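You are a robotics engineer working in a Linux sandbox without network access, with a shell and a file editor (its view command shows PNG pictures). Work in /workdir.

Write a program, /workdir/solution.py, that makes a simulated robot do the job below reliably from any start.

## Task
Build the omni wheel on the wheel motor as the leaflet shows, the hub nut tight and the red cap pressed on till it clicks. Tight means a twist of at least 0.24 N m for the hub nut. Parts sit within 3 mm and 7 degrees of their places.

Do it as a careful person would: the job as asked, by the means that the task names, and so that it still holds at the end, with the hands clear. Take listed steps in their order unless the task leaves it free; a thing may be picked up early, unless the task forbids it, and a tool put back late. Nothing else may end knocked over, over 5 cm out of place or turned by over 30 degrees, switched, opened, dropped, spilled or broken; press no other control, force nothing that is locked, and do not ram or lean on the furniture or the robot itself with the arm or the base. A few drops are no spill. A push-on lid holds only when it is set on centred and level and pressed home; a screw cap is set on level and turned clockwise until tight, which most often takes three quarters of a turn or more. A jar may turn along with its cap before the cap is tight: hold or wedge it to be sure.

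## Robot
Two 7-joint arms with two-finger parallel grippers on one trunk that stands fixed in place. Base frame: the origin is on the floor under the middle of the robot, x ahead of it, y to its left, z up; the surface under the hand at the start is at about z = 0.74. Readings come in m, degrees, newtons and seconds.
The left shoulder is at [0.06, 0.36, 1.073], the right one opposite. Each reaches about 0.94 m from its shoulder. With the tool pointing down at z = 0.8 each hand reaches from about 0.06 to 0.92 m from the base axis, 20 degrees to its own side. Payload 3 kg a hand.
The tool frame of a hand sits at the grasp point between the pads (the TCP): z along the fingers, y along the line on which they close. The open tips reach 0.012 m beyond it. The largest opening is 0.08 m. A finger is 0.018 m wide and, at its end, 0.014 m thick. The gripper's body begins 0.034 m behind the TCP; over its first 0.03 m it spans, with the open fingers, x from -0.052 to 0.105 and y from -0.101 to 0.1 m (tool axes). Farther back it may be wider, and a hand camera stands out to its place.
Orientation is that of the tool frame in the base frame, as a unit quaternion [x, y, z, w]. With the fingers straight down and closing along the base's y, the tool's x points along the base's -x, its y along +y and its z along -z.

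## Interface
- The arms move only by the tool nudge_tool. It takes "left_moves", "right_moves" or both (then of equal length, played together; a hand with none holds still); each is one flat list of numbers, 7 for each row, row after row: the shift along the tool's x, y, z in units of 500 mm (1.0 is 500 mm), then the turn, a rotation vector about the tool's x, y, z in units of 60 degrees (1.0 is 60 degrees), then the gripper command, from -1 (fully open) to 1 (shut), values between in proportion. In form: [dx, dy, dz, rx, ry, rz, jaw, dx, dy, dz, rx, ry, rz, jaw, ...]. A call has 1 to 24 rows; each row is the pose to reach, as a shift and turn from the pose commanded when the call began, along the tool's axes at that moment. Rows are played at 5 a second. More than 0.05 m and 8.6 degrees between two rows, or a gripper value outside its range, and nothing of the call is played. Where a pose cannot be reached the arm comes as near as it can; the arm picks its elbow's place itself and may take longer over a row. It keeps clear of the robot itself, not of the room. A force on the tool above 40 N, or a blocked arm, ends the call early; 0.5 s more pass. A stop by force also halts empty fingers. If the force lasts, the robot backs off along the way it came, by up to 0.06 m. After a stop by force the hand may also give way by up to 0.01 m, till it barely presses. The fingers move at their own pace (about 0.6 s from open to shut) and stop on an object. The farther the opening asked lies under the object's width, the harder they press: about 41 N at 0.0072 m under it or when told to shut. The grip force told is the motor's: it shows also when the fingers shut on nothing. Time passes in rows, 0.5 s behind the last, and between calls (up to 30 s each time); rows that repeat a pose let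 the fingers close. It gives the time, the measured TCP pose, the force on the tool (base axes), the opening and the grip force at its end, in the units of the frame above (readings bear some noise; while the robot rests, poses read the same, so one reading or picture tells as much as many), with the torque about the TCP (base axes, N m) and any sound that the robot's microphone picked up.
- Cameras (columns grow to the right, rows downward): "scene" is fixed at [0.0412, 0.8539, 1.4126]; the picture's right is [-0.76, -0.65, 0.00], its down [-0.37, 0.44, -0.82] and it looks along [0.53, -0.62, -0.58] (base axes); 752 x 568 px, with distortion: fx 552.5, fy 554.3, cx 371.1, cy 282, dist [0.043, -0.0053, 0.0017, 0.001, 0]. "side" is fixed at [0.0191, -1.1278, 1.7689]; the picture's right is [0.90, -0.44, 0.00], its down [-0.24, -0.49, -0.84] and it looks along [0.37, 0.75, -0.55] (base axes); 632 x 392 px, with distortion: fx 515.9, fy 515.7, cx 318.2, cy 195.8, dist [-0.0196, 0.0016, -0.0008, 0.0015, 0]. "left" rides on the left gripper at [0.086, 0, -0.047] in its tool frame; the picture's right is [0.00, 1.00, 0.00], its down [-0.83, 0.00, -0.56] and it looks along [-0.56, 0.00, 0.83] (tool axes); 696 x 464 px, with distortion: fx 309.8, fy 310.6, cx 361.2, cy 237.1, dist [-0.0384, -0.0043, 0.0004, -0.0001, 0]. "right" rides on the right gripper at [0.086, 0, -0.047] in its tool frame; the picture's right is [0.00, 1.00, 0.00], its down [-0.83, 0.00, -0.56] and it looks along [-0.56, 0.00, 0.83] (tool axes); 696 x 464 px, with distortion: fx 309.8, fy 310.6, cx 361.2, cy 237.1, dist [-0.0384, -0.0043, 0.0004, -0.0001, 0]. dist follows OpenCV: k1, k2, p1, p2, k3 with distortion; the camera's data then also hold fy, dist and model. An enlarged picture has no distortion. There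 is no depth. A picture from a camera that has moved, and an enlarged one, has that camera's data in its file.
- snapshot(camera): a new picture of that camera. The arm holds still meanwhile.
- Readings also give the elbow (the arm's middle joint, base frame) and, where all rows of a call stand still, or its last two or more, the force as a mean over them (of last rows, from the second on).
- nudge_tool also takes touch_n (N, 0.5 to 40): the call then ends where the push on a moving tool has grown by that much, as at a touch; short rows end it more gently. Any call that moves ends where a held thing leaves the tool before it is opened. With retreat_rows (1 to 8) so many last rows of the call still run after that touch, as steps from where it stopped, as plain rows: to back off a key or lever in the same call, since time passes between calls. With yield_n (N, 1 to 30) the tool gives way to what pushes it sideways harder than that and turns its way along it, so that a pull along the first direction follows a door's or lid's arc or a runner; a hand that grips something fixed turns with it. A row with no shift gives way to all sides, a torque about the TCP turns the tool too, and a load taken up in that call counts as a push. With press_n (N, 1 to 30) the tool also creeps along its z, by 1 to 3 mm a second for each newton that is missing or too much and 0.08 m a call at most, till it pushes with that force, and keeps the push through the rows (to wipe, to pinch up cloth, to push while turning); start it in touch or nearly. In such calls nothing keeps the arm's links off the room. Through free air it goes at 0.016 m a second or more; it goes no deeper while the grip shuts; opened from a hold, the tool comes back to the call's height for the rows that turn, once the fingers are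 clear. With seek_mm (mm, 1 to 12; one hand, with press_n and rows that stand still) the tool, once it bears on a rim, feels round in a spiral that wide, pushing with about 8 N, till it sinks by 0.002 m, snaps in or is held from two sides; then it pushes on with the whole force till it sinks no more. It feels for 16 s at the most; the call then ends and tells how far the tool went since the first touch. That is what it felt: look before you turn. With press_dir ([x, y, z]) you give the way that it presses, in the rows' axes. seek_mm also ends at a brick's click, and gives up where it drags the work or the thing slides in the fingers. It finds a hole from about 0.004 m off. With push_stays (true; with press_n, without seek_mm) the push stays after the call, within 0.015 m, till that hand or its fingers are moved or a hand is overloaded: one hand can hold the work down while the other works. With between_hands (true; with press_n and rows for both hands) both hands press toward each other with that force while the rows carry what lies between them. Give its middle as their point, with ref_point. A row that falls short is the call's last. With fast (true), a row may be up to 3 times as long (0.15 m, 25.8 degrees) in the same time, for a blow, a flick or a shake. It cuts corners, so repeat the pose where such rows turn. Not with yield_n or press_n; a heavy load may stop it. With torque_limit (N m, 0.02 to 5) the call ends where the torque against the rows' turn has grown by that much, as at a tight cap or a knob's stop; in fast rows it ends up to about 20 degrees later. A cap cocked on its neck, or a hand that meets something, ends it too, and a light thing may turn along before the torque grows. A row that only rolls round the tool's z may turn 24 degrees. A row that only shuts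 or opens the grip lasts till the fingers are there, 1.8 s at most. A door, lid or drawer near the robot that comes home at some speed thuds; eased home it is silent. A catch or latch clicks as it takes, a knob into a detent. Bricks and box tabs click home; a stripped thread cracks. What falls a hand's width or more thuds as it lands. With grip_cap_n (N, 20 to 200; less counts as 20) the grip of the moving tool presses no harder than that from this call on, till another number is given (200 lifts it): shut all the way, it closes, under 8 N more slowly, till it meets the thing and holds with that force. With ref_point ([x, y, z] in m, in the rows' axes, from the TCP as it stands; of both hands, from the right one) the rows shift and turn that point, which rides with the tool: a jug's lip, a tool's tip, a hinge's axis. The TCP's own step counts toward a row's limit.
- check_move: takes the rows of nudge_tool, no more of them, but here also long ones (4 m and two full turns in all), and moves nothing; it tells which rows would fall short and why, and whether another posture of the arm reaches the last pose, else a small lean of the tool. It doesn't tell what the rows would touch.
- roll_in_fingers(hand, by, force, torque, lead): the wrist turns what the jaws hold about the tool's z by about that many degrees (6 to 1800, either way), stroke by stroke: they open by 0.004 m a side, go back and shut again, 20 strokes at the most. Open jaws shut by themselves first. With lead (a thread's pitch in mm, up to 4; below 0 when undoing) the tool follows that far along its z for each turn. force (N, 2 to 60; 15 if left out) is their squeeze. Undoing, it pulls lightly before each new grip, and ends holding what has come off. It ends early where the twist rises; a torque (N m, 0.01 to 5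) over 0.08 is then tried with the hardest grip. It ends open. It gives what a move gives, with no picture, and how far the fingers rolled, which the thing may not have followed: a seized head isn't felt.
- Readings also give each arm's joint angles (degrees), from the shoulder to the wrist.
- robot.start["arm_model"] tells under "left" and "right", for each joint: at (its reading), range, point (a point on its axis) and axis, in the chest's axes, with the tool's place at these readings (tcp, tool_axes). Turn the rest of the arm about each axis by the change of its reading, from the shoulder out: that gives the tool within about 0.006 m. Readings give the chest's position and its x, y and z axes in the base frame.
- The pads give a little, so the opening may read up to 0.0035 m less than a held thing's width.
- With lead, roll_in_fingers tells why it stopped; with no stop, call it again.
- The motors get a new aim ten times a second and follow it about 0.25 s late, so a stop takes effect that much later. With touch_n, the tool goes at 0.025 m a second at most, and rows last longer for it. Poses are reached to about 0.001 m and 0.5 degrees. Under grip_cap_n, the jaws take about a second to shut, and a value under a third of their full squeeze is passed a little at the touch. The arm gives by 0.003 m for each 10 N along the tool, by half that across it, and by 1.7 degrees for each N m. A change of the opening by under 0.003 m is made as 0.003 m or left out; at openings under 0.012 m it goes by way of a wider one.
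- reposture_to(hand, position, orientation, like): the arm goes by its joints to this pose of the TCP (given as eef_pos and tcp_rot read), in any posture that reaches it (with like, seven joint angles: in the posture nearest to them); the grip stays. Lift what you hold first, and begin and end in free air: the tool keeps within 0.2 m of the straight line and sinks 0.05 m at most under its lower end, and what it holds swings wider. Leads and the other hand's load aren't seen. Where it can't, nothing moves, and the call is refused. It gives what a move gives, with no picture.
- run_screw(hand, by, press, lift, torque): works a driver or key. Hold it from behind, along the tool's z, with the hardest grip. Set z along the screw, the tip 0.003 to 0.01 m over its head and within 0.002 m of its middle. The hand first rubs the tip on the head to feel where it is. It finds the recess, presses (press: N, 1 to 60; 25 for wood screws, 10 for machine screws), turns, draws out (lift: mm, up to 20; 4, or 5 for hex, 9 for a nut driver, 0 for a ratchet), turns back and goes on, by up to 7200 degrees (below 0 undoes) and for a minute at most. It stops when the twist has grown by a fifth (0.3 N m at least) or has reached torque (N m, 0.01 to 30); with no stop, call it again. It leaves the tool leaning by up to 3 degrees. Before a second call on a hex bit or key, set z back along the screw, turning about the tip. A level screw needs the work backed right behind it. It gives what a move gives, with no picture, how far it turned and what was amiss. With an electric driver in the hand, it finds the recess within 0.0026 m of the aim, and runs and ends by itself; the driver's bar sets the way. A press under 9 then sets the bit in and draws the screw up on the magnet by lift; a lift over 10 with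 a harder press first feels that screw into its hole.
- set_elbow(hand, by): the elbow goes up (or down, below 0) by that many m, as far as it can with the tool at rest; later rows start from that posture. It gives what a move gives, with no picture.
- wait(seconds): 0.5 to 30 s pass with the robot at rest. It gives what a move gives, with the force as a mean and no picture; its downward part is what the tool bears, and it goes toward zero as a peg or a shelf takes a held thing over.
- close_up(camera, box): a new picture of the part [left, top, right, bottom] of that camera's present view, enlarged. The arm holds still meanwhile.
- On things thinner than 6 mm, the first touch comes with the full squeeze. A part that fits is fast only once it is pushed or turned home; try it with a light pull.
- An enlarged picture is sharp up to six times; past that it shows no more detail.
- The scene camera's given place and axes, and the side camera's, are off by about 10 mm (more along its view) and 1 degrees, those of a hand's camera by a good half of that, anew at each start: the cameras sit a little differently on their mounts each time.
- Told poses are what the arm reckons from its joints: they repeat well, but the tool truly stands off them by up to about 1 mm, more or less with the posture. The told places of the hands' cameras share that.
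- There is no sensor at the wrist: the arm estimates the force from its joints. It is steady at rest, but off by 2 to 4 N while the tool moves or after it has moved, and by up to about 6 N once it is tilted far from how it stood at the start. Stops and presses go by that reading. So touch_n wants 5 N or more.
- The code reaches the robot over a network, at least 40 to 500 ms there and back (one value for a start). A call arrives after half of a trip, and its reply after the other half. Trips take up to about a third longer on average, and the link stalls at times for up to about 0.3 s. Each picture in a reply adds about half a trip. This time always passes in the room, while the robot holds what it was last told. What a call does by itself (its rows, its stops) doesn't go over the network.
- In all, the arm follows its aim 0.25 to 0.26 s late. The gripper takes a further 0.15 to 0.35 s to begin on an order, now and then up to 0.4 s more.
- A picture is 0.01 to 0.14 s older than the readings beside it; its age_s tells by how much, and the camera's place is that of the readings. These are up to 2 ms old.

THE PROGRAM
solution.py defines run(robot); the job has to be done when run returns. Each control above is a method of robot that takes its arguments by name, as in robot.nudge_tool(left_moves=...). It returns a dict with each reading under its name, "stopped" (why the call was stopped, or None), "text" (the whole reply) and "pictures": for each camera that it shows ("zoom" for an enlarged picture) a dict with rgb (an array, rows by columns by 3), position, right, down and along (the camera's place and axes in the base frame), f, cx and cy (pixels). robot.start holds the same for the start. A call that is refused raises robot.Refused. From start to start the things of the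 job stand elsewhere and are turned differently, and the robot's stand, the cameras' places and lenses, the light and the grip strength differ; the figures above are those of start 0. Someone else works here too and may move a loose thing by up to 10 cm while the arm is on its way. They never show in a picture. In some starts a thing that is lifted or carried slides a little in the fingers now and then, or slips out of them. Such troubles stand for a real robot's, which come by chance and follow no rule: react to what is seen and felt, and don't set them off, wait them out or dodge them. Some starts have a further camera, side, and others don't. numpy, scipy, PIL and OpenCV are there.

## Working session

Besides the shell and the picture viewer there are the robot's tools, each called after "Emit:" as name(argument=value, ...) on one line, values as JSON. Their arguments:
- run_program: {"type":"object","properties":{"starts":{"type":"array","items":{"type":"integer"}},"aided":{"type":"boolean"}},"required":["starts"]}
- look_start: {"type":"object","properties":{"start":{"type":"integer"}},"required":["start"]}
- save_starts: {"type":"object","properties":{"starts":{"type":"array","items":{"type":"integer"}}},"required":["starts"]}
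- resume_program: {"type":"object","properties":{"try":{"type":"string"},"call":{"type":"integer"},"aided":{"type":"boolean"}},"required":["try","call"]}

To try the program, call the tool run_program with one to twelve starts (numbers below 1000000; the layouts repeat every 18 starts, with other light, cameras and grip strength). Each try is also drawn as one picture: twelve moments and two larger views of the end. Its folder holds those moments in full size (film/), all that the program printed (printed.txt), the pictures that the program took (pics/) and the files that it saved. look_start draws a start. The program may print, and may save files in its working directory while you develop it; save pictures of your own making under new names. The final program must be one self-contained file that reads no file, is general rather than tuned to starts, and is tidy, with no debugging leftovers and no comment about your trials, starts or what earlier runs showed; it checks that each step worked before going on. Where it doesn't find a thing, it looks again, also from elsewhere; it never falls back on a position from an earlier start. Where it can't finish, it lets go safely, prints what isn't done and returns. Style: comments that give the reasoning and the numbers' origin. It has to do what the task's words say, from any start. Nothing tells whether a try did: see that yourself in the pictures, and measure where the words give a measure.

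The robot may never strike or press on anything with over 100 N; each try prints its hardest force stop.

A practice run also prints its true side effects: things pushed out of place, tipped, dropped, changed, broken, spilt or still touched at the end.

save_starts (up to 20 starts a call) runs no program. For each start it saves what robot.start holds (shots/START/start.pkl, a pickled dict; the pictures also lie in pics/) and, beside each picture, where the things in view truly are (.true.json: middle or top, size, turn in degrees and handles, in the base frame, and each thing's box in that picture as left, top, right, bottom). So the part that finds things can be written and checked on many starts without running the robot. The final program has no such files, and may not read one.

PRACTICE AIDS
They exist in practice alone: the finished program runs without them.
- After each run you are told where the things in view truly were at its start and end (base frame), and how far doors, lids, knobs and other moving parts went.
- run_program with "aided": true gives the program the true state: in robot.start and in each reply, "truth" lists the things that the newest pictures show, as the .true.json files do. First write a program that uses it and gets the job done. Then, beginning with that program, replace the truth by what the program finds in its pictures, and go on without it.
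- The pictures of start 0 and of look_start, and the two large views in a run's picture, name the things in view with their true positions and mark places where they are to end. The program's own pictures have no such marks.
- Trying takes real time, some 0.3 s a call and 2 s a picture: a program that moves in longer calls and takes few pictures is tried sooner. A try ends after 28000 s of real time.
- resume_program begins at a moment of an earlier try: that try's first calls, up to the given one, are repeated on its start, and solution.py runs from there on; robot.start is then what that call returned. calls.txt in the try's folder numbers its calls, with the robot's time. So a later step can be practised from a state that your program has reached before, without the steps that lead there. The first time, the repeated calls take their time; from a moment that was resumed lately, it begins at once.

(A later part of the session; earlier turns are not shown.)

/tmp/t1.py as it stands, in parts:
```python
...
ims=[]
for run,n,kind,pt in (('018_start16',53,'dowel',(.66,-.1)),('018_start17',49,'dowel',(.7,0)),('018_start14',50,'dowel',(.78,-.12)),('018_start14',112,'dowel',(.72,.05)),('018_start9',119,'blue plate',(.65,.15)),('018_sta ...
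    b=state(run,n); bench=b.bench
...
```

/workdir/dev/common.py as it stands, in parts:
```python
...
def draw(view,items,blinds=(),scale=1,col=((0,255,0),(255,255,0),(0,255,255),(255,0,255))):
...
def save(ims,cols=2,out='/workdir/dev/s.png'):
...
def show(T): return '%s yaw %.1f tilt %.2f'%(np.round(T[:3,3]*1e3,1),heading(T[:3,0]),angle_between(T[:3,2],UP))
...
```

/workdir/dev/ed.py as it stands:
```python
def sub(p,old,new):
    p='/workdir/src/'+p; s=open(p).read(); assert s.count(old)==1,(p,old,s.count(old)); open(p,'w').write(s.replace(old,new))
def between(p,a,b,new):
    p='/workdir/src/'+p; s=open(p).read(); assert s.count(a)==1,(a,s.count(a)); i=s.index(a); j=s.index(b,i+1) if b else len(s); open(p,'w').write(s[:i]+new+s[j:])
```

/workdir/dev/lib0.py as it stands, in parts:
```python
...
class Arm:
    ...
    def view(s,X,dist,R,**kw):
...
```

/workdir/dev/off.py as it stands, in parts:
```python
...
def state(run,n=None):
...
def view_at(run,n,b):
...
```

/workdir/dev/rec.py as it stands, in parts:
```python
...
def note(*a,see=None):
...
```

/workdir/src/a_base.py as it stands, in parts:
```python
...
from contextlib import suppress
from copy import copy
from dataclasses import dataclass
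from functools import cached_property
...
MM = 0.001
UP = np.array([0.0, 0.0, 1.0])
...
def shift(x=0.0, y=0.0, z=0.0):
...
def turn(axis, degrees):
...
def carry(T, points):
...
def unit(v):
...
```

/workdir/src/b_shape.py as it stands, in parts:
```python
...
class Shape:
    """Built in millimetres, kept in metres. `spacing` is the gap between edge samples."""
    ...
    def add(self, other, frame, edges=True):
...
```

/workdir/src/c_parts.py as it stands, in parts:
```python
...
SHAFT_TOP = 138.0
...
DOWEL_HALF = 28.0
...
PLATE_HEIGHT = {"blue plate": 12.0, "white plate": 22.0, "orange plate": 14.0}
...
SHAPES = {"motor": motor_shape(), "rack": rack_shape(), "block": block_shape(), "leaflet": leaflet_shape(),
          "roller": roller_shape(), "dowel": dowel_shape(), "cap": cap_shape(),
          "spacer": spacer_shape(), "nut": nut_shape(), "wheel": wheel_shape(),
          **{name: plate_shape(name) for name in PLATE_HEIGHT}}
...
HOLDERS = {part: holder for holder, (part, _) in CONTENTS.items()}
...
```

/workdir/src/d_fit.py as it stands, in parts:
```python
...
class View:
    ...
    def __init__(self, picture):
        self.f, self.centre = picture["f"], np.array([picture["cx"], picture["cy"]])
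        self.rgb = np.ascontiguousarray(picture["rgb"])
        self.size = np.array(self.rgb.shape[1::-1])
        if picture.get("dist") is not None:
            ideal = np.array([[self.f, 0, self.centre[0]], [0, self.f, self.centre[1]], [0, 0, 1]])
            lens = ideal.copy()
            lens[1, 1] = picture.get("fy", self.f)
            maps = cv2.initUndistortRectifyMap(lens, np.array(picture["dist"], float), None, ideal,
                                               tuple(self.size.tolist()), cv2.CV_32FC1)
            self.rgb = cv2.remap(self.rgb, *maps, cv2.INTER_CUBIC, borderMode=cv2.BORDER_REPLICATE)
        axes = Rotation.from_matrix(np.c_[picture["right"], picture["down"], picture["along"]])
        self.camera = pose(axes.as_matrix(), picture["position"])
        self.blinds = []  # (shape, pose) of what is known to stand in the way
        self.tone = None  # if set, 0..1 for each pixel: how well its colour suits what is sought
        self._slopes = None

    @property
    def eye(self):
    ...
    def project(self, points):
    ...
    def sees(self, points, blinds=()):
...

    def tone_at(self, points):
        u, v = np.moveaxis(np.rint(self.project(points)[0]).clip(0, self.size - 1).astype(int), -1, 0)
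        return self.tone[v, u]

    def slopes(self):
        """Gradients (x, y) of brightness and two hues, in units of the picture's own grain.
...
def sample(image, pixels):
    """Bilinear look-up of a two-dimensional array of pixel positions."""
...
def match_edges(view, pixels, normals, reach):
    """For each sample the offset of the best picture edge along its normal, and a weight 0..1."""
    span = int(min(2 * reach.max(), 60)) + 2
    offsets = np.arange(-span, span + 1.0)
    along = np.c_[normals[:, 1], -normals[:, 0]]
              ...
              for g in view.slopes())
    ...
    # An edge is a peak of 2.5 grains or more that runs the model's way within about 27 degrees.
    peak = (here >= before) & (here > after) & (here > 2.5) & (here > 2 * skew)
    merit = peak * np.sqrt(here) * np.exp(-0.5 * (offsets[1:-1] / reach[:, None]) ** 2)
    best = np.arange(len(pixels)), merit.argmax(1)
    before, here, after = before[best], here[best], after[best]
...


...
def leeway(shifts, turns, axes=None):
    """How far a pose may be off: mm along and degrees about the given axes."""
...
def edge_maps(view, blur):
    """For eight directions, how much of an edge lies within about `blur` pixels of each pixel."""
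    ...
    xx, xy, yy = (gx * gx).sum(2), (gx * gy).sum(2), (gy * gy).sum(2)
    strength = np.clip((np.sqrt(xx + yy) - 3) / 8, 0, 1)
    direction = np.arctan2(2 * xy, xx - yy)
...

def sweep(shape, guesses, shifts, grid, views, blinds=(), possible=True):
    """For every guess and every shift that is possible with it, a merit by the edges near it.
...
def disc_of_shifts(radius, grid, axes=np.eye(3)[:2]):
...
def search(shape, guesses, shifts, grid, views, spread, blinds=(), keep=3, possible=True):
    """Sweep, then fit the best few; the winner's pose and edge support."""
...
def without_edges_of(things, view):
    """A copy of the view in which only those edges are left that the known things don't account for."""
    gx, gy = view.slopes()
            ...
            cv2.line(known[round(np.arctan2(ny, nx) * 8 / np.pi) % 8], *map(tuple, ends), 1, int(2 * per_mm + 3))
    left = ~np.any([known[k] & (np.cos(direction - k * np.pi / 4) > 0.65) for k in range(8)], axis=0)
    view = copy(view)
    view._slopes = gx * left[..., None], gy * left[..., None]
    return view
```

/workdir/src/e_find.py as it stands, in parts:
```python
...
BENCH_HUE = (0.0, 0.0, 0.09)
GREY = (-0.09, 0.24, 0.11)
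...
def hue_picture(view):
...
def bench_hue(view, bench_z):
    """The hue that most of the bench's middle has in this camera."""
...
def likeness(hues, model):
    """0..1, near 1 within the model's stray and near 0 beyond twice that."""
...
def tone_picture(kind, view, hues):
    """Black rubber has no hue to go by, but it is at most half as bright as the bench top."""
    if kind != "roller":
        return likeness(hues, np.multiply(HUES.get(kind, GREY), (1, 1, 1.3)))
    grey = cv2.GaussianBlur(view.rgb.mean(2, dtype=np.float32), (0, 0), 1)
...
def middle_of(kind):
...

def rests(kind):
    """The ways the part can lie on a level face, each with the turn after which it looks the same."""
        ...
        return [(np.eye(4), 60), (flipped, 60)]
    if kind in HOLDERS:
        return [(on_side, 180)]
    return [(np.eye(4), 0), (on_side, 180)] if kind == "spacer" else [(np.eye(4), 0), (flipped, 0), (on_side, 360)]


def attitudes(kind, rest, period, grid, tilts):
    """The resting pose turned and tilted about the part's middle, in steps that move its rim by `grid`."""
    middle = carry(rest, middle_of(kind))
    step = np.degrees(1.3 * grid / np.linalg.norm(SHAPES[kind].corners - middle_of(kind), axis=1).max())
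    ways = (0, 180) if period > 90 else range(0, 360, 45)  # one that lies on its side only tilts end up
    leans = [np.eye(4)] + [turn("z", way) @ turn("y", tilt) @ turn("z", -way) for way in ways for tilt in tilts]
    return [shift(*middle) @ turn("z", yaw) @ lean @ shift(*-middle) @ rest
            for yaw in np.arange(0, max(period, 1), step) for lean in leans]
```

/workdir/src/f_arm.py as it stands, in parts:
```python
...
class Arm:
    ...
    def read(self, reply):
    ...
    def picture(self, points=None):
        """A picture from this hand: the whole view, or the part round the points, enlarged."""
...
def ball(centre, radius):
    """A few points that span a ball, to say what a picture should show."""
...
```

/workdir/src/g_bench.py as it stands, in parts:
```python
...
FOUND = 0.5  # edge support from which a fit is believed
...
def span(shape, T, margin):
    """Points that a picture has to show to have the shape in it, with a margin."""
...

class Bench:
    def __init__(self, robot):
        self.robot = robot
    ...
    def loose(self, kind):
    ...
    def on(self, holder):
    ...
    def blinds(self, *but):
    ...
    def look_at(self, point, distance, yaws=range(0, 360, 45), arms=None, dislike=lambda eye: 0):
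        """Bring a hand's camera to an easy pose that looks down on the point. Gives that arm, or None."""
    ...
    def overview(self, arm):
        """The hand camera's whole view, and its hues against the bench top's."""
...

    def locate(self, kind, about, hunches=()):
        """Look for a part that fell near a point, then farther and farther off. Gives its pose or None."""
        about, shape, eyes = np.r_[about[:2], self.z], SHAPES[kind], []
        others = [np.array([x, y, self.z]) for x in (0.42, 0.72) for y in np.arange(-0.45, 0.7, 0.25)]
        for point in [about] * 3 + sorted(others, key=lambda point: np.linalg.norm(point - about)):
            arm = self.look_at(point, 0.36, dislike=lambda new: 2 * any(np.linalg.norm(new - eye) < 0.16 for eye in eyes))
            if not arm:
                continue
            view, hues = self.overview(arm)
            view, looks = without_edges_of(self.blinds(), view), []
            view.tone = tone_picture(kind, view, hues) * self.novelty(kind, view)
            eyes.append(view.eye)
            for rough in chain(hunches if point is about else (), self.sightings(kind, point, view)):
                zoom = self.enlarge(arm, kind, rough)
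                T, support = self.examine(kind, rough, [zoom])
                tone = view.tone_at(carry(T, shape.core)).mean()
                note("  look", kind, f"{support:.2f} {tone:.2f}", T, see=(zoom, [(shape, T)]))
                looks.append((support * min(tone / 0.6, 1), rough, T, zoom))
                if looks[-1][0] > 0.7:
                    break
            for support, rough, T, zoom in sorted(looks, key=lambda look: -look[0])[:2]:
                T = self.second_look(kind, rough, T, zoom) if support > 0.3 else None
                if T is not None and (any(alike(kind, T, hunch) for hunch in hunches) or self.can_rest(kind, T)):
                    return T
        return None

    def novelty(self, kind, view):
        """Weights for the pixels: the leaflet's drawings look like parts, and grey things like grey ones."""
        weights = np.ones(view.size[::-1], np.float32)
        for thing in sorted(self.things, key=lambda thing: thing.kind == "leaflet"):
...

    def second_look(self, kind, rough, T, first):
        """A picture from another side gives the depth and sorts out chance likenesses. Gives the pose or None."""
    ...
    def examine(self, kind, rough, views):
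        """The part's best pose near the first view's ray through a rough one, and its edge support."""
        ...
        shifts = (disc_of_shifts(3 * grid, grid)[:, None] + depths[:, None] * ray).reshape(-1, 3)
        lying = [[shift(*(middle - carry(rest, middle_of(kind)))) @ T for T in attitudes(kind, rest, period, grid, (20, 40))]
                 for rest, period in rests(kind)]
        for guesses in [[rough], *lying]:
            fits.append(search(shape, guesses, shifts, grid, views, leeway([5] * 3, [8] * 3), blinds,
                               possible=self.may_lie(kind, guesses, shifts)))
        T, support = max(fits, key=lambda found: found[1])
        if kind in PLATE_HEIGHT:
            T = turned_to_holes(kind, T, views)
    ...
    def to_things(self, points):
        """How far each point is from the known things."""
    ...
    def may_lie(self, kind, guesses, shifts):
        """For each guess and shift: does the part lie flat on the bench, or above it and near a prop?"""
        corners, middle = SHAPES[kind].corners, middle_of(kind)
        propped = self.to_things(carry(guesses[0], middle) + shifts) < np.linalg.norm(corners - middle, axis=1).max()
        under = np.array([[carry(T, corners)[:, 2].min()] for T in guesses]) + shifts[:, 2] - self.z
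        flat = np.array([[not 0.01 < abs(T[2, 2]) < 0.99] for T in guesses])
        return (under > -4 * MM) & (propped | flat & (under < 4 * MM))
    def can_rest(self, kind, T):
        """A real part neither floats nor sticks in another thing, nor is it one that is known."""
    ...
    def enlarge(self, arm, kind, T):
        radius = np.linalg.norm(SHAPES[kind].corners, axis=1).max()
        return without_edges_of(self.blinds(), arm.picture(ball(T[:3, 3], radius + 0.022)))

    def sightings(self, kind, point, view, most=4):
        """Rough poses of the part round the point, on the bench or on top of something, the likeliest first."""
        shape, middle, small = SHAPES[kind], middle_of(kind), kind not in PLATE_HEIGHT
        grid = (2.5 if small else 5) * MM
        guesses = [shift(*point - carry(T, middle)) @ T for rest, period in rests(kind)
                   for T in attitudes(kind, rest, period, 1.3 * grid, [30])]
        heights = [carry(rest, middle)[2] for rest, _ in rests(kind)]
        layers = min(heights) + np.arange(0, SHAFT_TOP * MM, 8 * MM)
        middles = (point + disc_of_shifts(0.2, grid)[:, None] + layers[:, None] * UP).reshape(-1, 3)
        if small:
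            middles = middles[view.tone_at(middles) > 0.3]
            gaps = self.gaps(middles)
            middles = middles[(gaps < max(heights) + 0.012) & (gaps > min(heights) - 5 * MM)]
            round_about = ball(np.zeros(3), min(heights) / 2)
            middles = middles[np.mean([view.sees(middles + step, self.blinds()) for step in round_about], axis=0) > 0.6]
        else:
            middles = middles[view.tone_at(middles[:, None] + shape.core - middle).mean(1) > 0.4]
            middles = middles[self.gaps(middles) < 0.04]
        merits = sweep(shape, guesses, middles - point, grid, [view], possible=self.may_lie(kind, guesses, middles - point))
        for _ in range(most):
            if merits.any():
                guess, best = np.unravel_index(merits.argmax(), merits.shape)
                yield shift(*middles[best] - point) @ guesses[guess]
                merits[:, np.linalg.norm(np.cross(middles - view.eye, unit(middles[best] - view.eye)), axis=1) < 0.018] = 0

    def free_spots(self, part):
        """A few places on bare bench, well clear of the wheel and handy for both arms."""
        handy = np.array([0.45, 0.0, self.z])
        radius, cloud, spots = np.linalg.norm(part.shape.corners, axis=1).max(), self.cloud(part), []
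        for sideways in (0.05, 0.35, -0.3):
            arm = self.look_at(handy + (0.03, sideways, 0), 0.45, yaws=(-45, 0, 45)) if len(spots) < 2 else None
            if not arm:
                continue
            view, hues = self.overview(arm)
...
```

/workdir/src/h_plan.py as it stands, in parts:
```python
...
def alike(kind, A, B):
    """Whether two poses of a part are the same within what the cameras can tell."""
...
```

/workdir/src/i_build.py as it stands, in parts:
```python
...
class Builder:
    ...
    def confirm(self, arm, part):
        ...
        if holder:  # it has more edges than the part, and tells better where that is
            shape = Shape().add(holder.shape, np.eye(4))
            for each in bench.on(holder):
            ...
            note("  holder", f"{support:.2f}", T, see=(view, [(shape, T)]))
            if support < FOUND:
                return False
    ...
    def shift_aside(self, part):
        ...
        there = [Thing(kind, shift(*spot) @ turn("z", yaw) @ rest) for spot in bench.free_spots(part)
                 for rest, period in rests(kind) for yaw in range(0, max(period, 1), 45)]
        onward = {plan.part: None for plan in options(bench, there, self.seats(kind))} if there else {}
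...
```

View /workdir/dev/s.png

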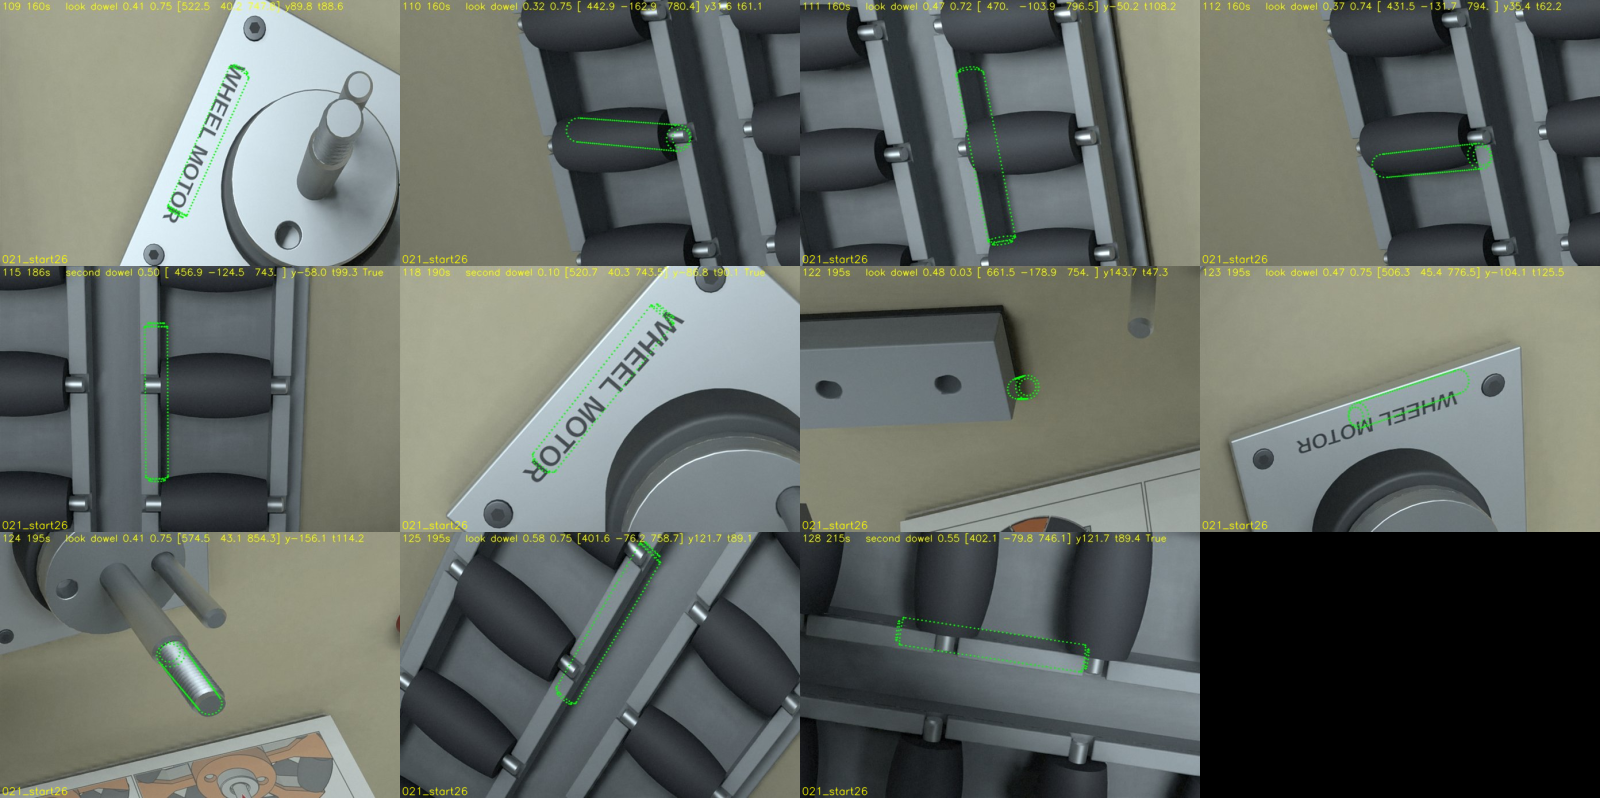

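```bash
cd /workdir; grep -hE "  look|  second|FOUND|left the tool" runs/021_start19/notes.txt runs/021_start24/notes.txt | cut -c1-150; echo; grep -hE "  second|FOUND" runs/018*/notes.txt | cut -c1-110 | awk '/FOUND/{print prev} {prev=$0}' | awk '{print $3,$4,$5,$6}' | sort | tr '\n' ';'; grep -c . runs/021_start26/notes.txt; ls runs/021_start26/pics | wc -l; grep -E "^(9[5-9]|10[0-8]) " runs/021_start26/notes.txt | cut -c1-200
```

```text
44 73s    TEXT stopped in row 5 (right hand): the held thing left the tool; the commanded pose is now the measured one
44 73s TROUBLE the right arm stopped on its way: stopped in row 5 (right hand): the held thing left the tool; the commanded pose is now the measured o
50 78s   look dowel 0.72 0.97 [ 705.2 -267.8  745.7] y88.6 t87.9
53 102s   second dowel 0.60 [ 705.8 -267.3  743.1] y88.3 t89.2 True
53 102s FOUND dowel [ 705.8 -267.3  743.1] y88.3 t89.2 None
92 153s   look blue plate 0.93 0.69 [582.5 346.8 739.6] y87.1 t0.3
95 163s   second blue plate 0.85 [581.8 347.3 741.1] y87.1 t0.2 True
95 163s FOUND blue plate [581.8 347.3 741.1] y87.1 t0.2 None

second blue plate 0.69;second blue plate 0.78;second blue plate 0.81;second cap 0.41 [564.3;second cap 0.98 [615.6;second dowel 0.39 [842.5;second dowel 0.48 [;second dowel 0.57 [;second dowel 0.58 [633.6;second dowel 0.72 [;second dowel 0.74 [608.3;second nut 0.51 [728.2;second nut 0.55 [763.2;second nut 0.68 [763.9;second nut 0.80 [830.1;second orange plate 0.65;second roller 0.53 [;second roller 0.53 [684.9;second roller 0.55 [;second roller 0.64 [;second roller 0.66 [683.8;second roller 0.67 [;second roller 0.75 [685.2;second spacer 0.95 [;97
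96
96 146s   holder 0.92 [ 639.2 -220.8  740.3] y75.1 t0.2
96 146s   confirm 0.97 [ 644.7 -199.4  772.2] y75.1 t0.3 moved [-0.2  0.1 -0. ]
100 151s   grip 7.3 27.1 [ 0.2  0.1 -0. ] [-1.4  0.8  0.3]
103 156s    TEXT heard: thud | stopped in row 12 (right hand): the held thing left the tool; the commanded pose is now the measured one
103 156s TROUBLE the right arm stopped on its way: stopped in row 12 (right hand): the held thing left the tool; the commanded pose is now the measured one
103 156s === checkpoint
```

```bash
cd /workdir; cat > /tmp/e.py <<'EOF'
exec(open('/workdir/dev/ed.py').read())
sub('e_find.py','''    if kind in HOLDERS:
        return [(on_side, 180)]
    return [(np.eye(4), 0), (on_side, 180)] if kind == "spacer" else [(np.eye(4), 0), (flipped, 0), (on_side, 360)]''',
'''    return {"roller": [(on_side, 180)], "dowel": [(on_side, 180), (shift(z=DOWEL_HALF * MM), 0)],
            "spacer": [(np.eye(4), 0), (on_side, 180)]}.get(kind, [(np.eye(4), 0), (flipped, 0), (on_side, 360)])''')
between('e_find.py','def attitudes(',None,'''def attitudes(kind, rest, period, grid, tilts):
    """A resting pose, its middle at the origin, tilted, and turned in steps that move its rim by `grid`."""
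    step = np.degrees(1.3 * grid / radius_of(kind))
    ways = (0, 180) if period > 90 else range(0, 360, 45)  # one that lies on its side only tilts end up
    leans = [np.eye(4)] + [turn("z", way) @ turn("y", tilt) @ turn("z", -way) for way in ways for tilt in tilts]
    return [turn("z", yaw) @ lean @ shift(*-carry(rest, middle_of(kind))) @ rest
            for yaw in np.arange(0, max(period, 1), step) for lean in leans]


def telling(shape, T, view):
    """A weight for a match of the shape's outline: a foreshortened one is more easily matched by chance."""
    return np.sqrt(np.linalg.norm(np.cross(carry(T, shape.core), unit(T[:3, 3] - view.eye)).std(0)))
''')
sub('e_find.py','''def rests(kind):''','''def radius_of(kind):
    return np.linalg.norm(SHAPES[kind].corners - middle_of(kind), axis=1).max()


def rests(kind):''')
sub('i_build.py','for rest, period in rests(kind) for','for rest, period in rests(kind)[:1 if kind == "dowel" else None] for')
sub('g_bench.py','''        lying = [[shift(*(middle - carry(rest, middle_of(kind)))) @ T for T in attitudes(kind, rest, period, grid, (20, 40))]
                 for rest, period in rests(kind)]
        for guesses in [[rough], *lying]:
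''','''        for rest, period in rests(kind):
            guesses = [shift(*middle) @ T for T in attitudes(kind, rest, period, grid, (20, 40))]
''')
sub('g_bench.py','''        T, support = max(fits, key=lambda found: found[1])
        if kind in PLATE_HEIGHT:''','''        T, _ = max(fits, key=lambda found: found[1] * sum(telling(shape, found[0], view) for view in views))
        if kind in PLATE_HEIGHT:''')
sub('g_bench.py','''        corners, middle = SHAPES[kind].corners, middle_of(kind)
        propped = self.to_things(carry(guesses[0], middle) + shifts) < np.linalg.norm(corners - middle, axis=1).max()
        under = np.array([[carry(T, corners)[:, 2].min()] for T in guesses]) + shifts[:, 2] - self.z
''','''        propped = self.to_things(carry(guesses[0], middle_of(kind)) + shifts) < radius_of(kind)
        under = np.array([[carry(T, SHAPES[kind].corners)[:, 2].min()] for T in guesses]) + shifts[:, 2] - self.z
''')
between('g_bench.py','    def sightings(','    def free_spots','''    def sightings(self, kind, point, view, most=4):
        """Rough poses of the part round the point, on the bench or on top of something, the likeliest first."""
        shape, middle, small = SHAPES[kind], middle_of(kind), kind not in PLATE_HEIGHT
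        grid = (2.5 if small else 5) * MM
        turned = [T for rest, period in rests(kind) for T in attitudes(kind, rest, period, 1.3 * grid, [30])]
        heights = [carry(rest, middle)[2] for rest, _ in rests(kind)]
        layers = min(heights) + np.arange(0, SHAFT_TOP * MM, 8 * MM)
        middles = (point + disc_of_shifts(0.2, grid)[:, None] + layers[:, None] * UP).reshape(-1, 3)
        if small:
            middles = middles[view.tone_at(middles) > 0.3]
            gaps = self.gaps(middles)
            middles = middles[(gaps < max(heights) + 8 * MM) & (gaps > min(heights) - 5 * MM)]
            round_about = ball(np.zeros(3), min(heights) / 2)
            middles = middles[np.mean([view.sees(middles + step, self.blinds()) for step in round_about], axis=0) > 0.6]
        else:
            middles = middles[view.tone_at(middles[:, None] + shape.core - middle).mean(1) > 0.4]
            middles = middles[self.gaps(middles) < 0.04]
        # Tile by tile, as the outline depends on the side from which the eye looks.
        tiles = np.rint(middles / 0.08) @ [1, 100, 0]
        merit, choice = np.zeros(len(middles)), np.zeros(len(middles), int)
        for tile in (tiles == number for number in set(tiles)):
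            centre = middles[tile].mean(0)
            guesses, shifts = [shift(*centre) @ T for T in turned], middles[tile] - centre
            merits = sweep(shape, guesses, shifts, grid, [view], possible=self.may_lie(kind, guesses, shifts))
            merits *= [[telling(shape, T, view)] for T in guesses]
            merit[tile], choice[tile] = merits.max(0), merits.argmax(0)
        for _ in range(most):
            if merit.any():
                best = middles[merit.argmax()]
                yield shift(*best) @ turned[choice[merit.argmax()]]
                merit[np.linalg.norm(np.cross(middles - view.eye, unit(best - view.eye)), axis=1) < 0.018] = 0

''')
sub('g_bench.py','''        return without_edges_of(self.blinds(), arm.picture(ball(T[:3, 3], radius + 0.022)))
''','''        return self.unexplained(arm.picture(ball(T[:3, 3], radius + 0.022)))

    def refit(self, holder, view):
        """The pose of a thing, with all that sits on it, as this picture shows it, and its edge support."""
        shape = Shape().add(holder.shape, np.eye(4))
        for each in self.on(holder):
            shape.add(each.shape, inv(holder.pose) @ each.pose)
        return search(shape, [holder.pose], disc_of_shifts(5 * MM, MM), MM, [view], leeway([3, 3, 2], [0.1, 0.1, 1]),
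                      self.blinds(holder, *self.on(holder)), keep=1)

    def unexplained(self, view):
        """The view without the edges of known things, which each picture has a millimetre or two elsewhere."""
        known = []
        for holder in self.on(None):
            T, support = self.refit(holder, view)
            change = T @ inv(holder.pose) if support > 0.3 else np.eye(4)
            known += [(each.shape, change @ each.pose) for each in (holder, *self.on(holder))]
        return without_edges_of(known, view)
''')
sub('g_bench.py','view, looks = without_edges_of(self.blinds(), view), []','view, looks = self.unexplained(view), []')
between('i_build.py','''            shape = Shape().add(holder.shape, np.eye(4))''','''            if support < FOUND:''','''            T, support = bench.refit(holder, view)
            note("  holder", f"{support:.2f}", T, see=(view, [(holder.shape, T)]))
''')
EOF
python3 /tmp/e.py; sed -i "s/('018_start9',119/('021_start26',108,'dowel',(.61,-.11)),('021_start26',121,'dowel',(.61,-.11)),('018_start9',119/" /tmp/t1.py; python3 /tmp/t1.py
cat > /tmp/t2.py <<'EOF'
exec(open('/workdir/dev/off.py').read())
run='021_start26'; b=state(run,108); bench=b.bench
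for a in bench.arms: a.load=None
for ns,T in (((111,115),shift(.457,-.1245,.75)),((125,128),shift(.402,-.08,.75))):
    vs=[bench.unexplained(view_at(run,n,b)) for n in ns]
    for k in (1,2):
        T2,s=bench.examine('dowel',T,vs[:k]); print(ns,k,show(T2),round(s,2),bench.can_rest('dowel',T2))
EOF
python3 /tmp/t2.py
```

```text
018_start16 22.4 ['[670. -80. 744.] yaw 98.3 tilt 90.00', '[572.5  32.5 760. ] yaw 89.3 tilt 90.00']
   0.4 [667.8 -78.8 743. ] yaw -86.7 tilt 98.58 0.46
018_start17 22.6 ['[637.5 -42.5 760. ] yaw -54.9 tilt 120.00', '[625. -30. 744.] yaw 107.2 tilt 90.00']
   1.0 [637.4 -44.7 756.7] yaw 106.7 tilt 80.67 0.46
018_start14 4.0 ['[ 805.  -147.5  760. ] yaw -37.1 tilt 120.00', '[582.5 -90.  784. ] yaw -10.3 tilt 120.00']
   0.5 [ 806.6 -148.9  755.9] yaw -36.4 tilt 130.50 0.71
018_start14 17.7 ['[607.5 105.  744. ] yaw 116.1 tilt 90.00', '[600. 120. 752.] yaw 116.1 tilt 90.00']
   0.8 [608.5 106.6 742.3] yaw 119.1 tilt 86.73 0.81
021_start26 28.6 ['[525.  35. 776.] yaw 89.3 tilt 90.00', '[522.5  10.  760. ] yaw 89.3 tilt 90.00']
   0.9 [523.6  29.6 757. ] yaw -83.3 tilt 132.59 0.48
021_start26 20.8 ['[520.  35. 752.] yaw 89.3 tilt 90.00', '[520.  55. 752.] yaw -99.6 tilt 120.00']
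   1.0 [520.9  40.1 749.7] yaw 95.2 tilt 67.00 0.41
018_start9 19.5 ['[662.4 163.2 791.2] yaw 53.6 tilt 150.00', '[675. 140. 740.] yaw 40.2 tilt 0.00']
   5.1 [660.4 161.9 794.6] yaw 55.6 tilt 154.49 0.3
018_start13 3.0 ['[571.6 120.9 853.3] yaw 4.1 tilt 30.00', '[553.4 119.6 874.2] yaw 119.8 tilt 120.00']
   2.3 [563.7 121.4 814.2] yaw 77.3 tilt 43.25 0.82
(111, 115) 1 [ 461.7 -117.8  764.4] yaw 121.3 tilt 89.65 0.27 True
(111, 115) 2 [ 457.9 -126.8  745.7] yaw 121.8 tilt 89.43 0.53 True
(125, 128) 1 [400.  -72.  765.9] yaw 117.2 tilt 54.46 0.48 True
(125, 128) 2 [401.7 -78.  750.8] yaw 119.7 tilt 66.16 0.35 True
```

```bash
cd /workdir; cat > /tmp/t2.py <<'EOF'
exec(open('/workdir/dev/off.py').read())
run='021_start26'; b=state(run,108); bench=b.bench
for a in bench.arms: a.load=None
ims=[]
def sl(v):
    gx,gy=v.slopes(); return np.uint8(np.clip(np.sqrt((gx**2+gy**2).sum(2))*20,0,255))[...,None].repeat(3,2)
D=shift(.613,-.111,.768)
for n in (108,121):
    v=view_at(run,n,b); hues=hue_picture(v)-bench_hue(v,.74); u=bench.unexplained(v); u.tone=tone_picture('dowel',v,hues)*bench.novelty('dowel',v)
    print(v.project(D[:3,3])[0],u.tone_at(carry(D,SHAPES['dowel'].core)).round(1), sample(hues,v.project(carry(D,SHAPES['dowel'].core))[0][None])[0].mean(0))
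    ims+=[cv2.resize(i,(533,355)) for i in (draw(v,[]),np.uint8(u.tone*255)[...,None].repeat(3,2),sl(u))]
for n in (111,115,122):
    ims.append(cv2.resize(sl(bench.unexplained(view_at(run,n,b))),(533,355)))
save(ims,3)
EOF
python3 /tmp/t2.py
```

```text
[361.0649 263.4719] [0.2 0.3 0.2 0.2 0.3 0.2 0.2 0.2 0.2 0.2 0.2 0.1 0.1 0.1 0.2 0.2 0.3 0.1 0.1 0.1 0.1 0.1] [-0.0108  0.0189]
[347.4766 262.7977] [0.2 0.2 0.2 0.2 0.1 0.1 0.1 0.1 0.1 0.2 0.2 0.1 0.1 0.1 0.2 0.2 0.2 0.1 0.1 0.1 0.1 0.1] [-0.0154  0.0106]
```

View /workdir/dev/s.png

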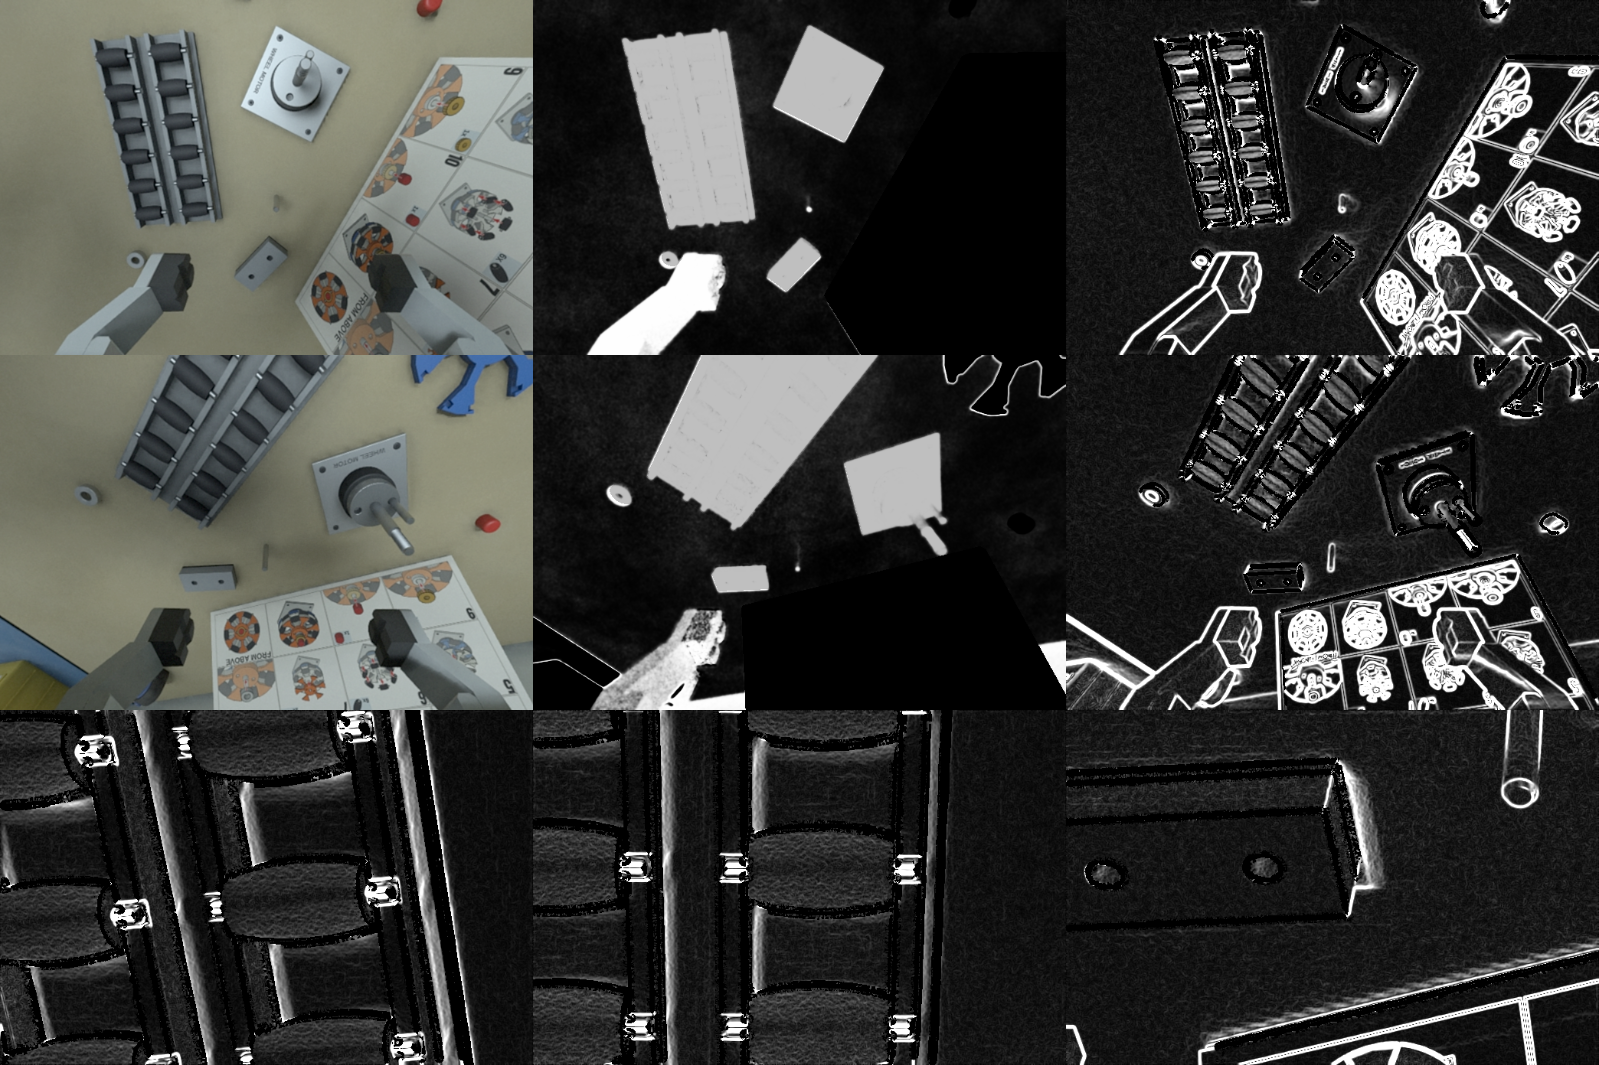

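```bash
cd /workdir; cat > /tmp/e.py <<'EOF'
exec(open('/workdir/dev/ed.py').read())
sub('d_fit.py','''        self._slopes = None

''','''        self.heeded = np.ones(self.rgb.shape[:2], np.float32)  # 0 where edges don't count
        self._slopes = None

''')
sub('d_fit.py','''(here > 2.5) & (here > 2 * skew)
''','''(here > 2.5) & (here > 2 * skew)
    peak &= sample(view.heeded, line)[:, 1:-1] > 0.5
''')
sub('d_fit.py','''    strength = np.clip((np.sqrt(xx + yy) - 3) / 8, 0, 1)''','''    strength = np.clip((np.sqrt(xx + yy) - 3) / 8, 0, 1) * view.heeded''')
sub('d_fit.py','''    """A copy of the view in which only those edges are left that the known things don't account for."""''',
'''    """The view, heeding only edges that the known things don't account for and that are sharper than shadows."""''')
between('d_fit.py','    left = ~np.any(',None,'''    left = ~np.any([known[k] & (np.cos(direction - k * np.pi / 4) > 0.65) for k in range(8)], axis=0)
    strength = np.sqrt((gx * gx + gy * gy).sum(2))
    view.heeded = np.float32(left & (strength > 1.4 * cv2.GaussianBlur(strength, (0, 0), 4)))
    return view
''')
sub('a_base.py','from copy import copy\n','')
sub('e_find.py','''    if kind != "roller":
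''','''    if kind == "dowel":  # polished steel mirrors the bench
        return np.maximum(likeness(hues, np.multiply(GREY, (1, 1, 1.3))), likeness(hues, BENCH_HUE))
    if kind != "roller":
''')
sub('d_fit.py','''    def tone_at(self, points):
        u, v = np.moveaxis(np.rint(self.project(points)[0]).clip(0, self.size - 1).astype(int), -1, 0)
        return self.tone[v, u]
''','''    def look_up(self, image, points):
        u, v = np.moveaxis(np.rint(self.project(points)[0]).clip(0, self.size - 1).astype(int), -1, 0)
        return image[v, u]

    def tone_at(self, points):
        return self.look_up(self.tone, points)
''')
between('g_bench.py','    def locate(','    def second_look','''    def locate(self, kind, about, hunches=()):
        """Look for a part that fell near a point, then farther and farther off. Gives its pose or None."""
        about, shape, eyes, tried = np.r_[about[:2], self.z], SHAPES[kind], [], []
        others = [np.array([x, y, self.z]) for x in (0.42, 0.72) for y in np.arange(-0.45, 0.7, 0.25)]
        for point in [about] * 3 + sorted(others, key=lambda point: np.linalg.norm(point - about)):
            arm = self.look_at(point, 0.36, dislike=lambda new: 2 * any(np.linalg.norm(new - eye) < 0.16 for eye in eyes))
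            if not arm:
                continue
            view, hues = self.overview(arm)
            view, looks = self.unexplained(view), []
            # The leaflet's drawings look like parts.
            view.tone = tone_picture(kind, view, hues) * (1 - cover(self.loose("leaflet"), view, 8 * MM))
            eyes.append(view.eye)
            for rough in chain(hunches if point is about else (), self.sightings(kind, point, view, tried)):
                zoom = self.enlarge(arm, kind, rough)
                T, support = self.examine(kind, rough, [zoom])
                tone = view.tone_at(carry(T, shape.core)).mean()
                note("  look", kind, f"{support:.2f} {tone:.2f}", T, see=(zoom, [(shape, T)]))
                looks.append((support * min(tone / 0.6, 1), rough, T, zoom))
                if looks[-1][0] > 0.7:
                    break
            for support, rough, T, zoom in sorted(looks, key=lambda look: -look[0])[:2]:
                T = self.second_look(kind, rough, T, zoom) if support > 0.3 else None
                if T is not None and (any(alike(kind, T, hunch) for hunch in hunches) or self.can_rest(kind, T)):
                    return T
            tried += [rough[:3, 3] for _, rough, _, _ in looks]
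        return None

''')
sub('g_bench.py','''class Bench:
''','''def cover(things, view, margin=0.0):
    """1 for the pixels within the things' convex outlines."""
    inside = np.zeros(view.size[::-1], np.float32)
    for thing in things:
        pixels, depth = view.project(span(thing.shape, thing.pose, margin))
        if depth.max() > 0.03:
            cv2.fillConvexPoly(inside, cv2.convexHull(np.int32(pixels.clip(-1e6, 1e6))), 1)
    return inside


class Bench:
''')
sub('g_bench.py','def sightings(self, kind, point, view, most=4):','def sightings(self, kind, point, view, tried):')
sub('g_bench.py','''            middles = middles[view.tone_at(middles) > 0.3]
''','''            edges = edge_maps(view, 2 * (min(heights) + 2 * grid) * view.f / view.project(point)[1]).max(0)
            middles = middles[(view.tone_at(middles) > 0.3) & (view.look_up(edges, middles) > 0.15)]
''')
between('g_bench.py','        for _ in range(most):','    def free_spots','''
        def in_line_with(place):
            return np.linalg.norm(np.cross(middles - view.eye, unit(place - view.eye)), axis=1) < 0.018

        for place in tried:
            merit[in_line_with(place)] *= 0.7
        # By turns on bare bench and on things, whose clutter would outshine a faint part in the open.
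        on_things = view.look_up(cover(self.things, view), middles)
        for weight in [1 - on_things, on_things] * 3:
            best = (weight * merit).argmax() if (weight * merit).any() else None
            if best is not None:
                yield shift(*middles[best]) @ turned[choice[best]]
                merit[in_line_with(middles[best])] = 0

''')
EOF
python3 /tmp/e.py; cat > /tmp/t1.py <<'EOF'
exec(open('/workdir/dev/off.py').read())
ims=[]
for run,n,kind,pt in (('018_start16',53,'dowel',(.66,-.1)),('018_start17',49,'dowel',(.7,0)),('018_start14',50,'dowel',(.78,-.12)),('018_start14',112,'dowel',(.72,.05)),('021_start26',108,'dowel',(.61,-.11)),('021_start26',121,'dowel',(.61,-.11))):
    b=state(run,n); bench=b.bench
    for a in bench.arms: a.load=None
    v=view_at(run,n,b); hues=hue_picture(v)-bench_hue(v,.74)
    t=time.time(); v=bench.unexplained(v); v.tone=tone_picture(kind,v,hues)*(1-cover(bench.loose('leaflet'),v,.008))
    S=list(bench.sightings(kind,np.array([*pt,.74]),v,[])); print(run,'%.1f'%(time.time()-t),[show(T) for T in S[:2]])
    ims.append(cv2.resize(draw(v,[(SHAPES[kind],T) for T in S[:4]]),(533,355)))
save(ims,3)
run='021_start26'
for ns,T in (((111,115),shift(.457,-.1245,.75)),((125,128),shift(.402,-.08,.75)),((109,118),shift(.522,.04,.745))):
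    vs=[bench.unexplained(view_at(run,n,b)) for n in ns]
    for k in (1,2):
        T2,s=bench.examine('dowel',T,vs[:k]); print(ns,k,show(T2),round(s,2),bench.can_rest('dowel',T2))
EOF
python3 /tmp/t1.py
cat > /tmp/t3.py <<'EOF'
# every second look of earlier runs, again with the present code
exec(open('/workdir/dev/off.py').read())
import re
for d in sorted(glob.glob('/workdir/runs/'+sys.argv[1])):
    run=d.split('/')[-1]; L=open(d+'/notes.txt').read().split('\n'); looks=[]
    for i,l in enumerate(L):
        m=re.match(r'(\d+) \d+s   (look|second) (\D*) ([\d.]+) .*?\[(.*?)\]',l)
        if not m: continue
        p=np.array(m[5].split(),float)/1e3
        if m[2]=='look': looks.append((int(m[1]),p)); continue
        n,q=min(looks[-7:],key=lambda x:np.linalg.norm((x[1]-p)[:2]))
        try:
            b=state(run,n); kind=m[3]; bench=b.bench
            bench.things=[t for t in bench.things if not (t.kind==kind and t.holder is None)]
            vs=[bench.unexplained(view_at(run,k,b)) for k in (n,int(m[1]))]
        except Exception as e: continue
        s1=bench.examine(kind,shift(*p),vs[:1])[1]; T,s=bench.examine(kind,shift(*p),vs)
        print(run[:3]+run[9:],m[1],kind,m[4],'F' if 'FOUND' in L[i+1] else '-','| %.2f %.2f'%(s1,s),show(T),bench.can_rest(kind,T))
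EOF
python3 /tmp/t3.py '018*' | grep -E " F |0\.[4-9][0-9] \["
```

```text
018_start16 30.4 ['[665. -80. 744.] yaw 98.3 tilt 90.00', '[572.5  37.5 752. ] yaw 89.3 tilt 90.00']
018_start17 35.2 ['[642.5 -45.  760. ] yaw 98.3 tilt 60.00', '[565.   67.5 776. ] yaw 169.7 tilt 60.00']
018_start14 14.4 ['[897.5  20.  744. ] yaw 89.3 tilt 90.00', '[ 815.  -117.5  744. ] yaw 62.5 tilt 90.00']
018_start14 31.9 ['[605. 105. 752.] yaw 116.1 tilt 90.00', '[625.  192.5 792. ] yaw 62.5 tilt 60.00']
021_start26 29.7 ['[ 735.  -262.5  784. ] yaw 0.0 tilt 30.00', '[525.  35. 776.] yaw 89.3 tilt 90.00']
021_start26 26.1 ['[ 612.5 -112.5  768. ] yaw 0.0 tilt 0.00', '[520.  35. 752.] yaw 89.3 tilt 90.00']
(111, 115) 1 [ 460.  -126.7  749.8] yaw -50.3 tilt 110.38 0.65 True
(111, 115) 2 [ 459.4 -129.3  742.4] yaw -58.1 tilt 105.03 0.2 False
(125, 128) 1 [401.8 -70.7 757. ] yaw -69.0 tilt 128.73 0.11 True
(125, 128) 2 [393.7 -77.1 756.7] yaw 109.9 tilt 59.89 0.08 True
(109, 118) 1 [526.7  39.8 750.8] yaw 103.4 tilt 76.32 0.31 True
(109, 118) 2 [522.5  33.5 744.4] yaw 89.7 tilt 77.65 0.34 True
01810 80 nut 0.80 F | 0.78 0.77 [831.5  53.5 738.8] yaw 48.1 tilt 0.05 True
01810 169 blue plate 0.81 F | 0.87 0.78 [669.4 220.2 739.1] yaw 3.2 tilt 0.11 True
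01810 191 blue plate 0.69 F | 0.88 0.66 [667.6 221.9 741.8] yaw 2.8 tilt 0.42 True
01810 305 roller 0.67 - | 0.76 0.58 [683.6  92.7 798.7] yaw 31.4 tilt 88.81 False
01810 315 roller 0.69 - | 0.76 0.59 [683.1  92.3 799.9] yaw -148.8 tilt 90.07 False
01810 325 roller 0.53 F | 0.55 0.37 [683.7  93.2 804.6] yaw 32.1 tilt 88.63 True
01810 509 roller 0.56 - | 0.47 0.44 [718.  101.3 820.9] yaw 176.8 tilt 90.01 False
01810 523 roller 0.71 - | 0.53 0.66 [718.3 101.3 823. ] yaw -3.0 tilt 89.61 False
01810 546 roller 0.76 - | 0.60 0.60 [718.  101.5 824.1] yaw 177.1 tilt 90.04 False
01810 559 roller 0.11 - | 0.53 0.56 [730.7  96.  805.1] yaw 5.3 tilt 67.07 False
01810 568 roller 0.80 - | 0.73 0.62 [718.6 101.3 824.1] yaw -3.0 tilt 90.14 False
01810 577 roller 0.71 - | 0.58 0.59 [718.8 101.1 823.4] yaw -3.5 tilt 89.24 False
01810 633 roller 0.55 F | 0.04 0.08 [ 645.7 -254.5  754. ] yaw 137.8 tilt 80.74 False
01812 55 dowel 0.80 - | 0.68 0.63 [ 823.9 -218.9  772.7] yaw 129.9 tilt 0.10 False
01812 83 dowel 0.31 - | 0.50 0.41 [879.3 -68.4 805.7] yaw 67.5 tilt 30.58 False
01812 131 dowel 0.48 F | 0.29 0.31 [ 509.6 -112.8  754.9] yaw -98.9 tilt 95.09 True
01813 374 roller 0.67 F | 0.44 0.58 [ 393.4 -200.8  758.9] yaw 166.7 tilt 89.39 True
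01813 458 spacer 0.95 F | 0.99 0.88 [ 750.1 -194.8  739.8] yaw 28.4 tilt 0.30 True
01813 556 cap 0.37 - | 0.44 0.45 [566.6 127.6 807.5] yaw 123.6 tilt 19.22 True
01813 567 cap 0.41 F | 0.81 0.59 [566.1 122.3 813.4] yaw 98.4 tilt 55.81 True
01814 58 dowel 0.62 - | 0.72 0.46 [939.6 -13.2 813.9] yaw -1.3 tilt 29.70 False
01814 61 dowel 0.32 - | 0.56 0.40 [ 795.4 -141.5  767.7] yaw 154.0 tilt 44.06 True
01814 93 dowel 0.72 F | 0.66 0.65 [ 802.8 -145.2  758.5] yaw 135.1 tilt 55.87 True
01814 120 dowel 0.74 F | 0.37 0.51 [608.2 107.4 743.6] yaw -61.4 tilt 90.04 True
01815 194 roller 0.53 F | 0.43 0.46 [ 545.8 -245.3  767.4] yaw -11.9 tilt 103.85 True
01815 377 roller 0.64 F | 0.11 0.32 [ 577.5 -121.6  758.1] yaw -109.0 tilt 90.06 False
01815 444 roller 0.75 F | 0.62 0.63 [685.2 187.6 750.8] yaw -58.5 tilt 90.17 True
01815 487 roller 0.66 F | 0.69 0.52 [683.8 -16.4 755. ] yaw 117.3 tilt 89.46 True
01815 580 orange plate 0.65 F | 0.68 0.60 [605.8 139.4 833.3] yaw 98.8 tilt 5.56 True
01815 645 nut 0.68 F | 0.72 0.63 [763.9 253.7 740.3] yaw 179.5 tilt 0.40 True
01815 667 nut 0.55 F | 0.74 0.51 [763.  253.7 740.1] yaw 87.1 tilt 1.23 True
01815 689 nut 0.51 F | 0.75 0.42 [728.2 215.2 742. ] yaw -71.4 tilt 0.23 True
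01815 752 cap 0.98 F | 0.88 0.92 [615.6  90.1 869.2] yaw 67.7 tilt 0.36 True
01816 60 dowel 0.35 - | 0.26 0.43 [672.3 -75.1 736.5] yaw -86.7 tilt 98.16 False
01816 63 dowel 0.42 - | 0.76 0.44 [843.3  32.6 755.2] yaw -86.2 tilt 90.84 True
01816 73 dowel 0.45 - | 0.69 0.57 [836.3 -12.3 771. ] yaw 97.8 tilt 85.31 False
01816 76 dowel 0.39 F | 0.63 0.54 [840.4 -13.  764.8] yaw -103.3 tilt 113.57 True
01817 54 dowel 0.58 F | 0.68 0.48 [634.9 -49.  741.8] yaw -69.0 tilt 90.19 True
0188 112 dowel 0.78 - | 0.78 0.58 [ 644.8 -199.2  772.9] yaw -141.6 tilt 0.04 False
0188 168 dowel 0.54 - | 0.50 0.46 [ 730.5 -166.5  823.3] yaw 155.1 tilt 52.51 False
0188 171 dowel 0.00 - | 0.00 0.45 [ 733.5 -116.4  794.6] yaw -174.1 tilt 23.69 False
0188 209 dowel 0.36 - | 0.52 0.43 [764.5  92.4 868.8] yaw -131.0 tilt 41.62 False
0188 233 dowel 0.39 - | 0.86 0.53 [ 758.9 -262.3  809.3] yaw -4.5 tilt 31.63 False
0188 236 dowel 0.57 F | 0.57 0.57 [ 778.7 -262.9  750.1] yaw 0.7 tilt 89.82 True
0189 101 blue plate 0.78 F | 0.82 0.73 [602.3 206.  766.1] yaw 63.8 tilt 21.74 True
```

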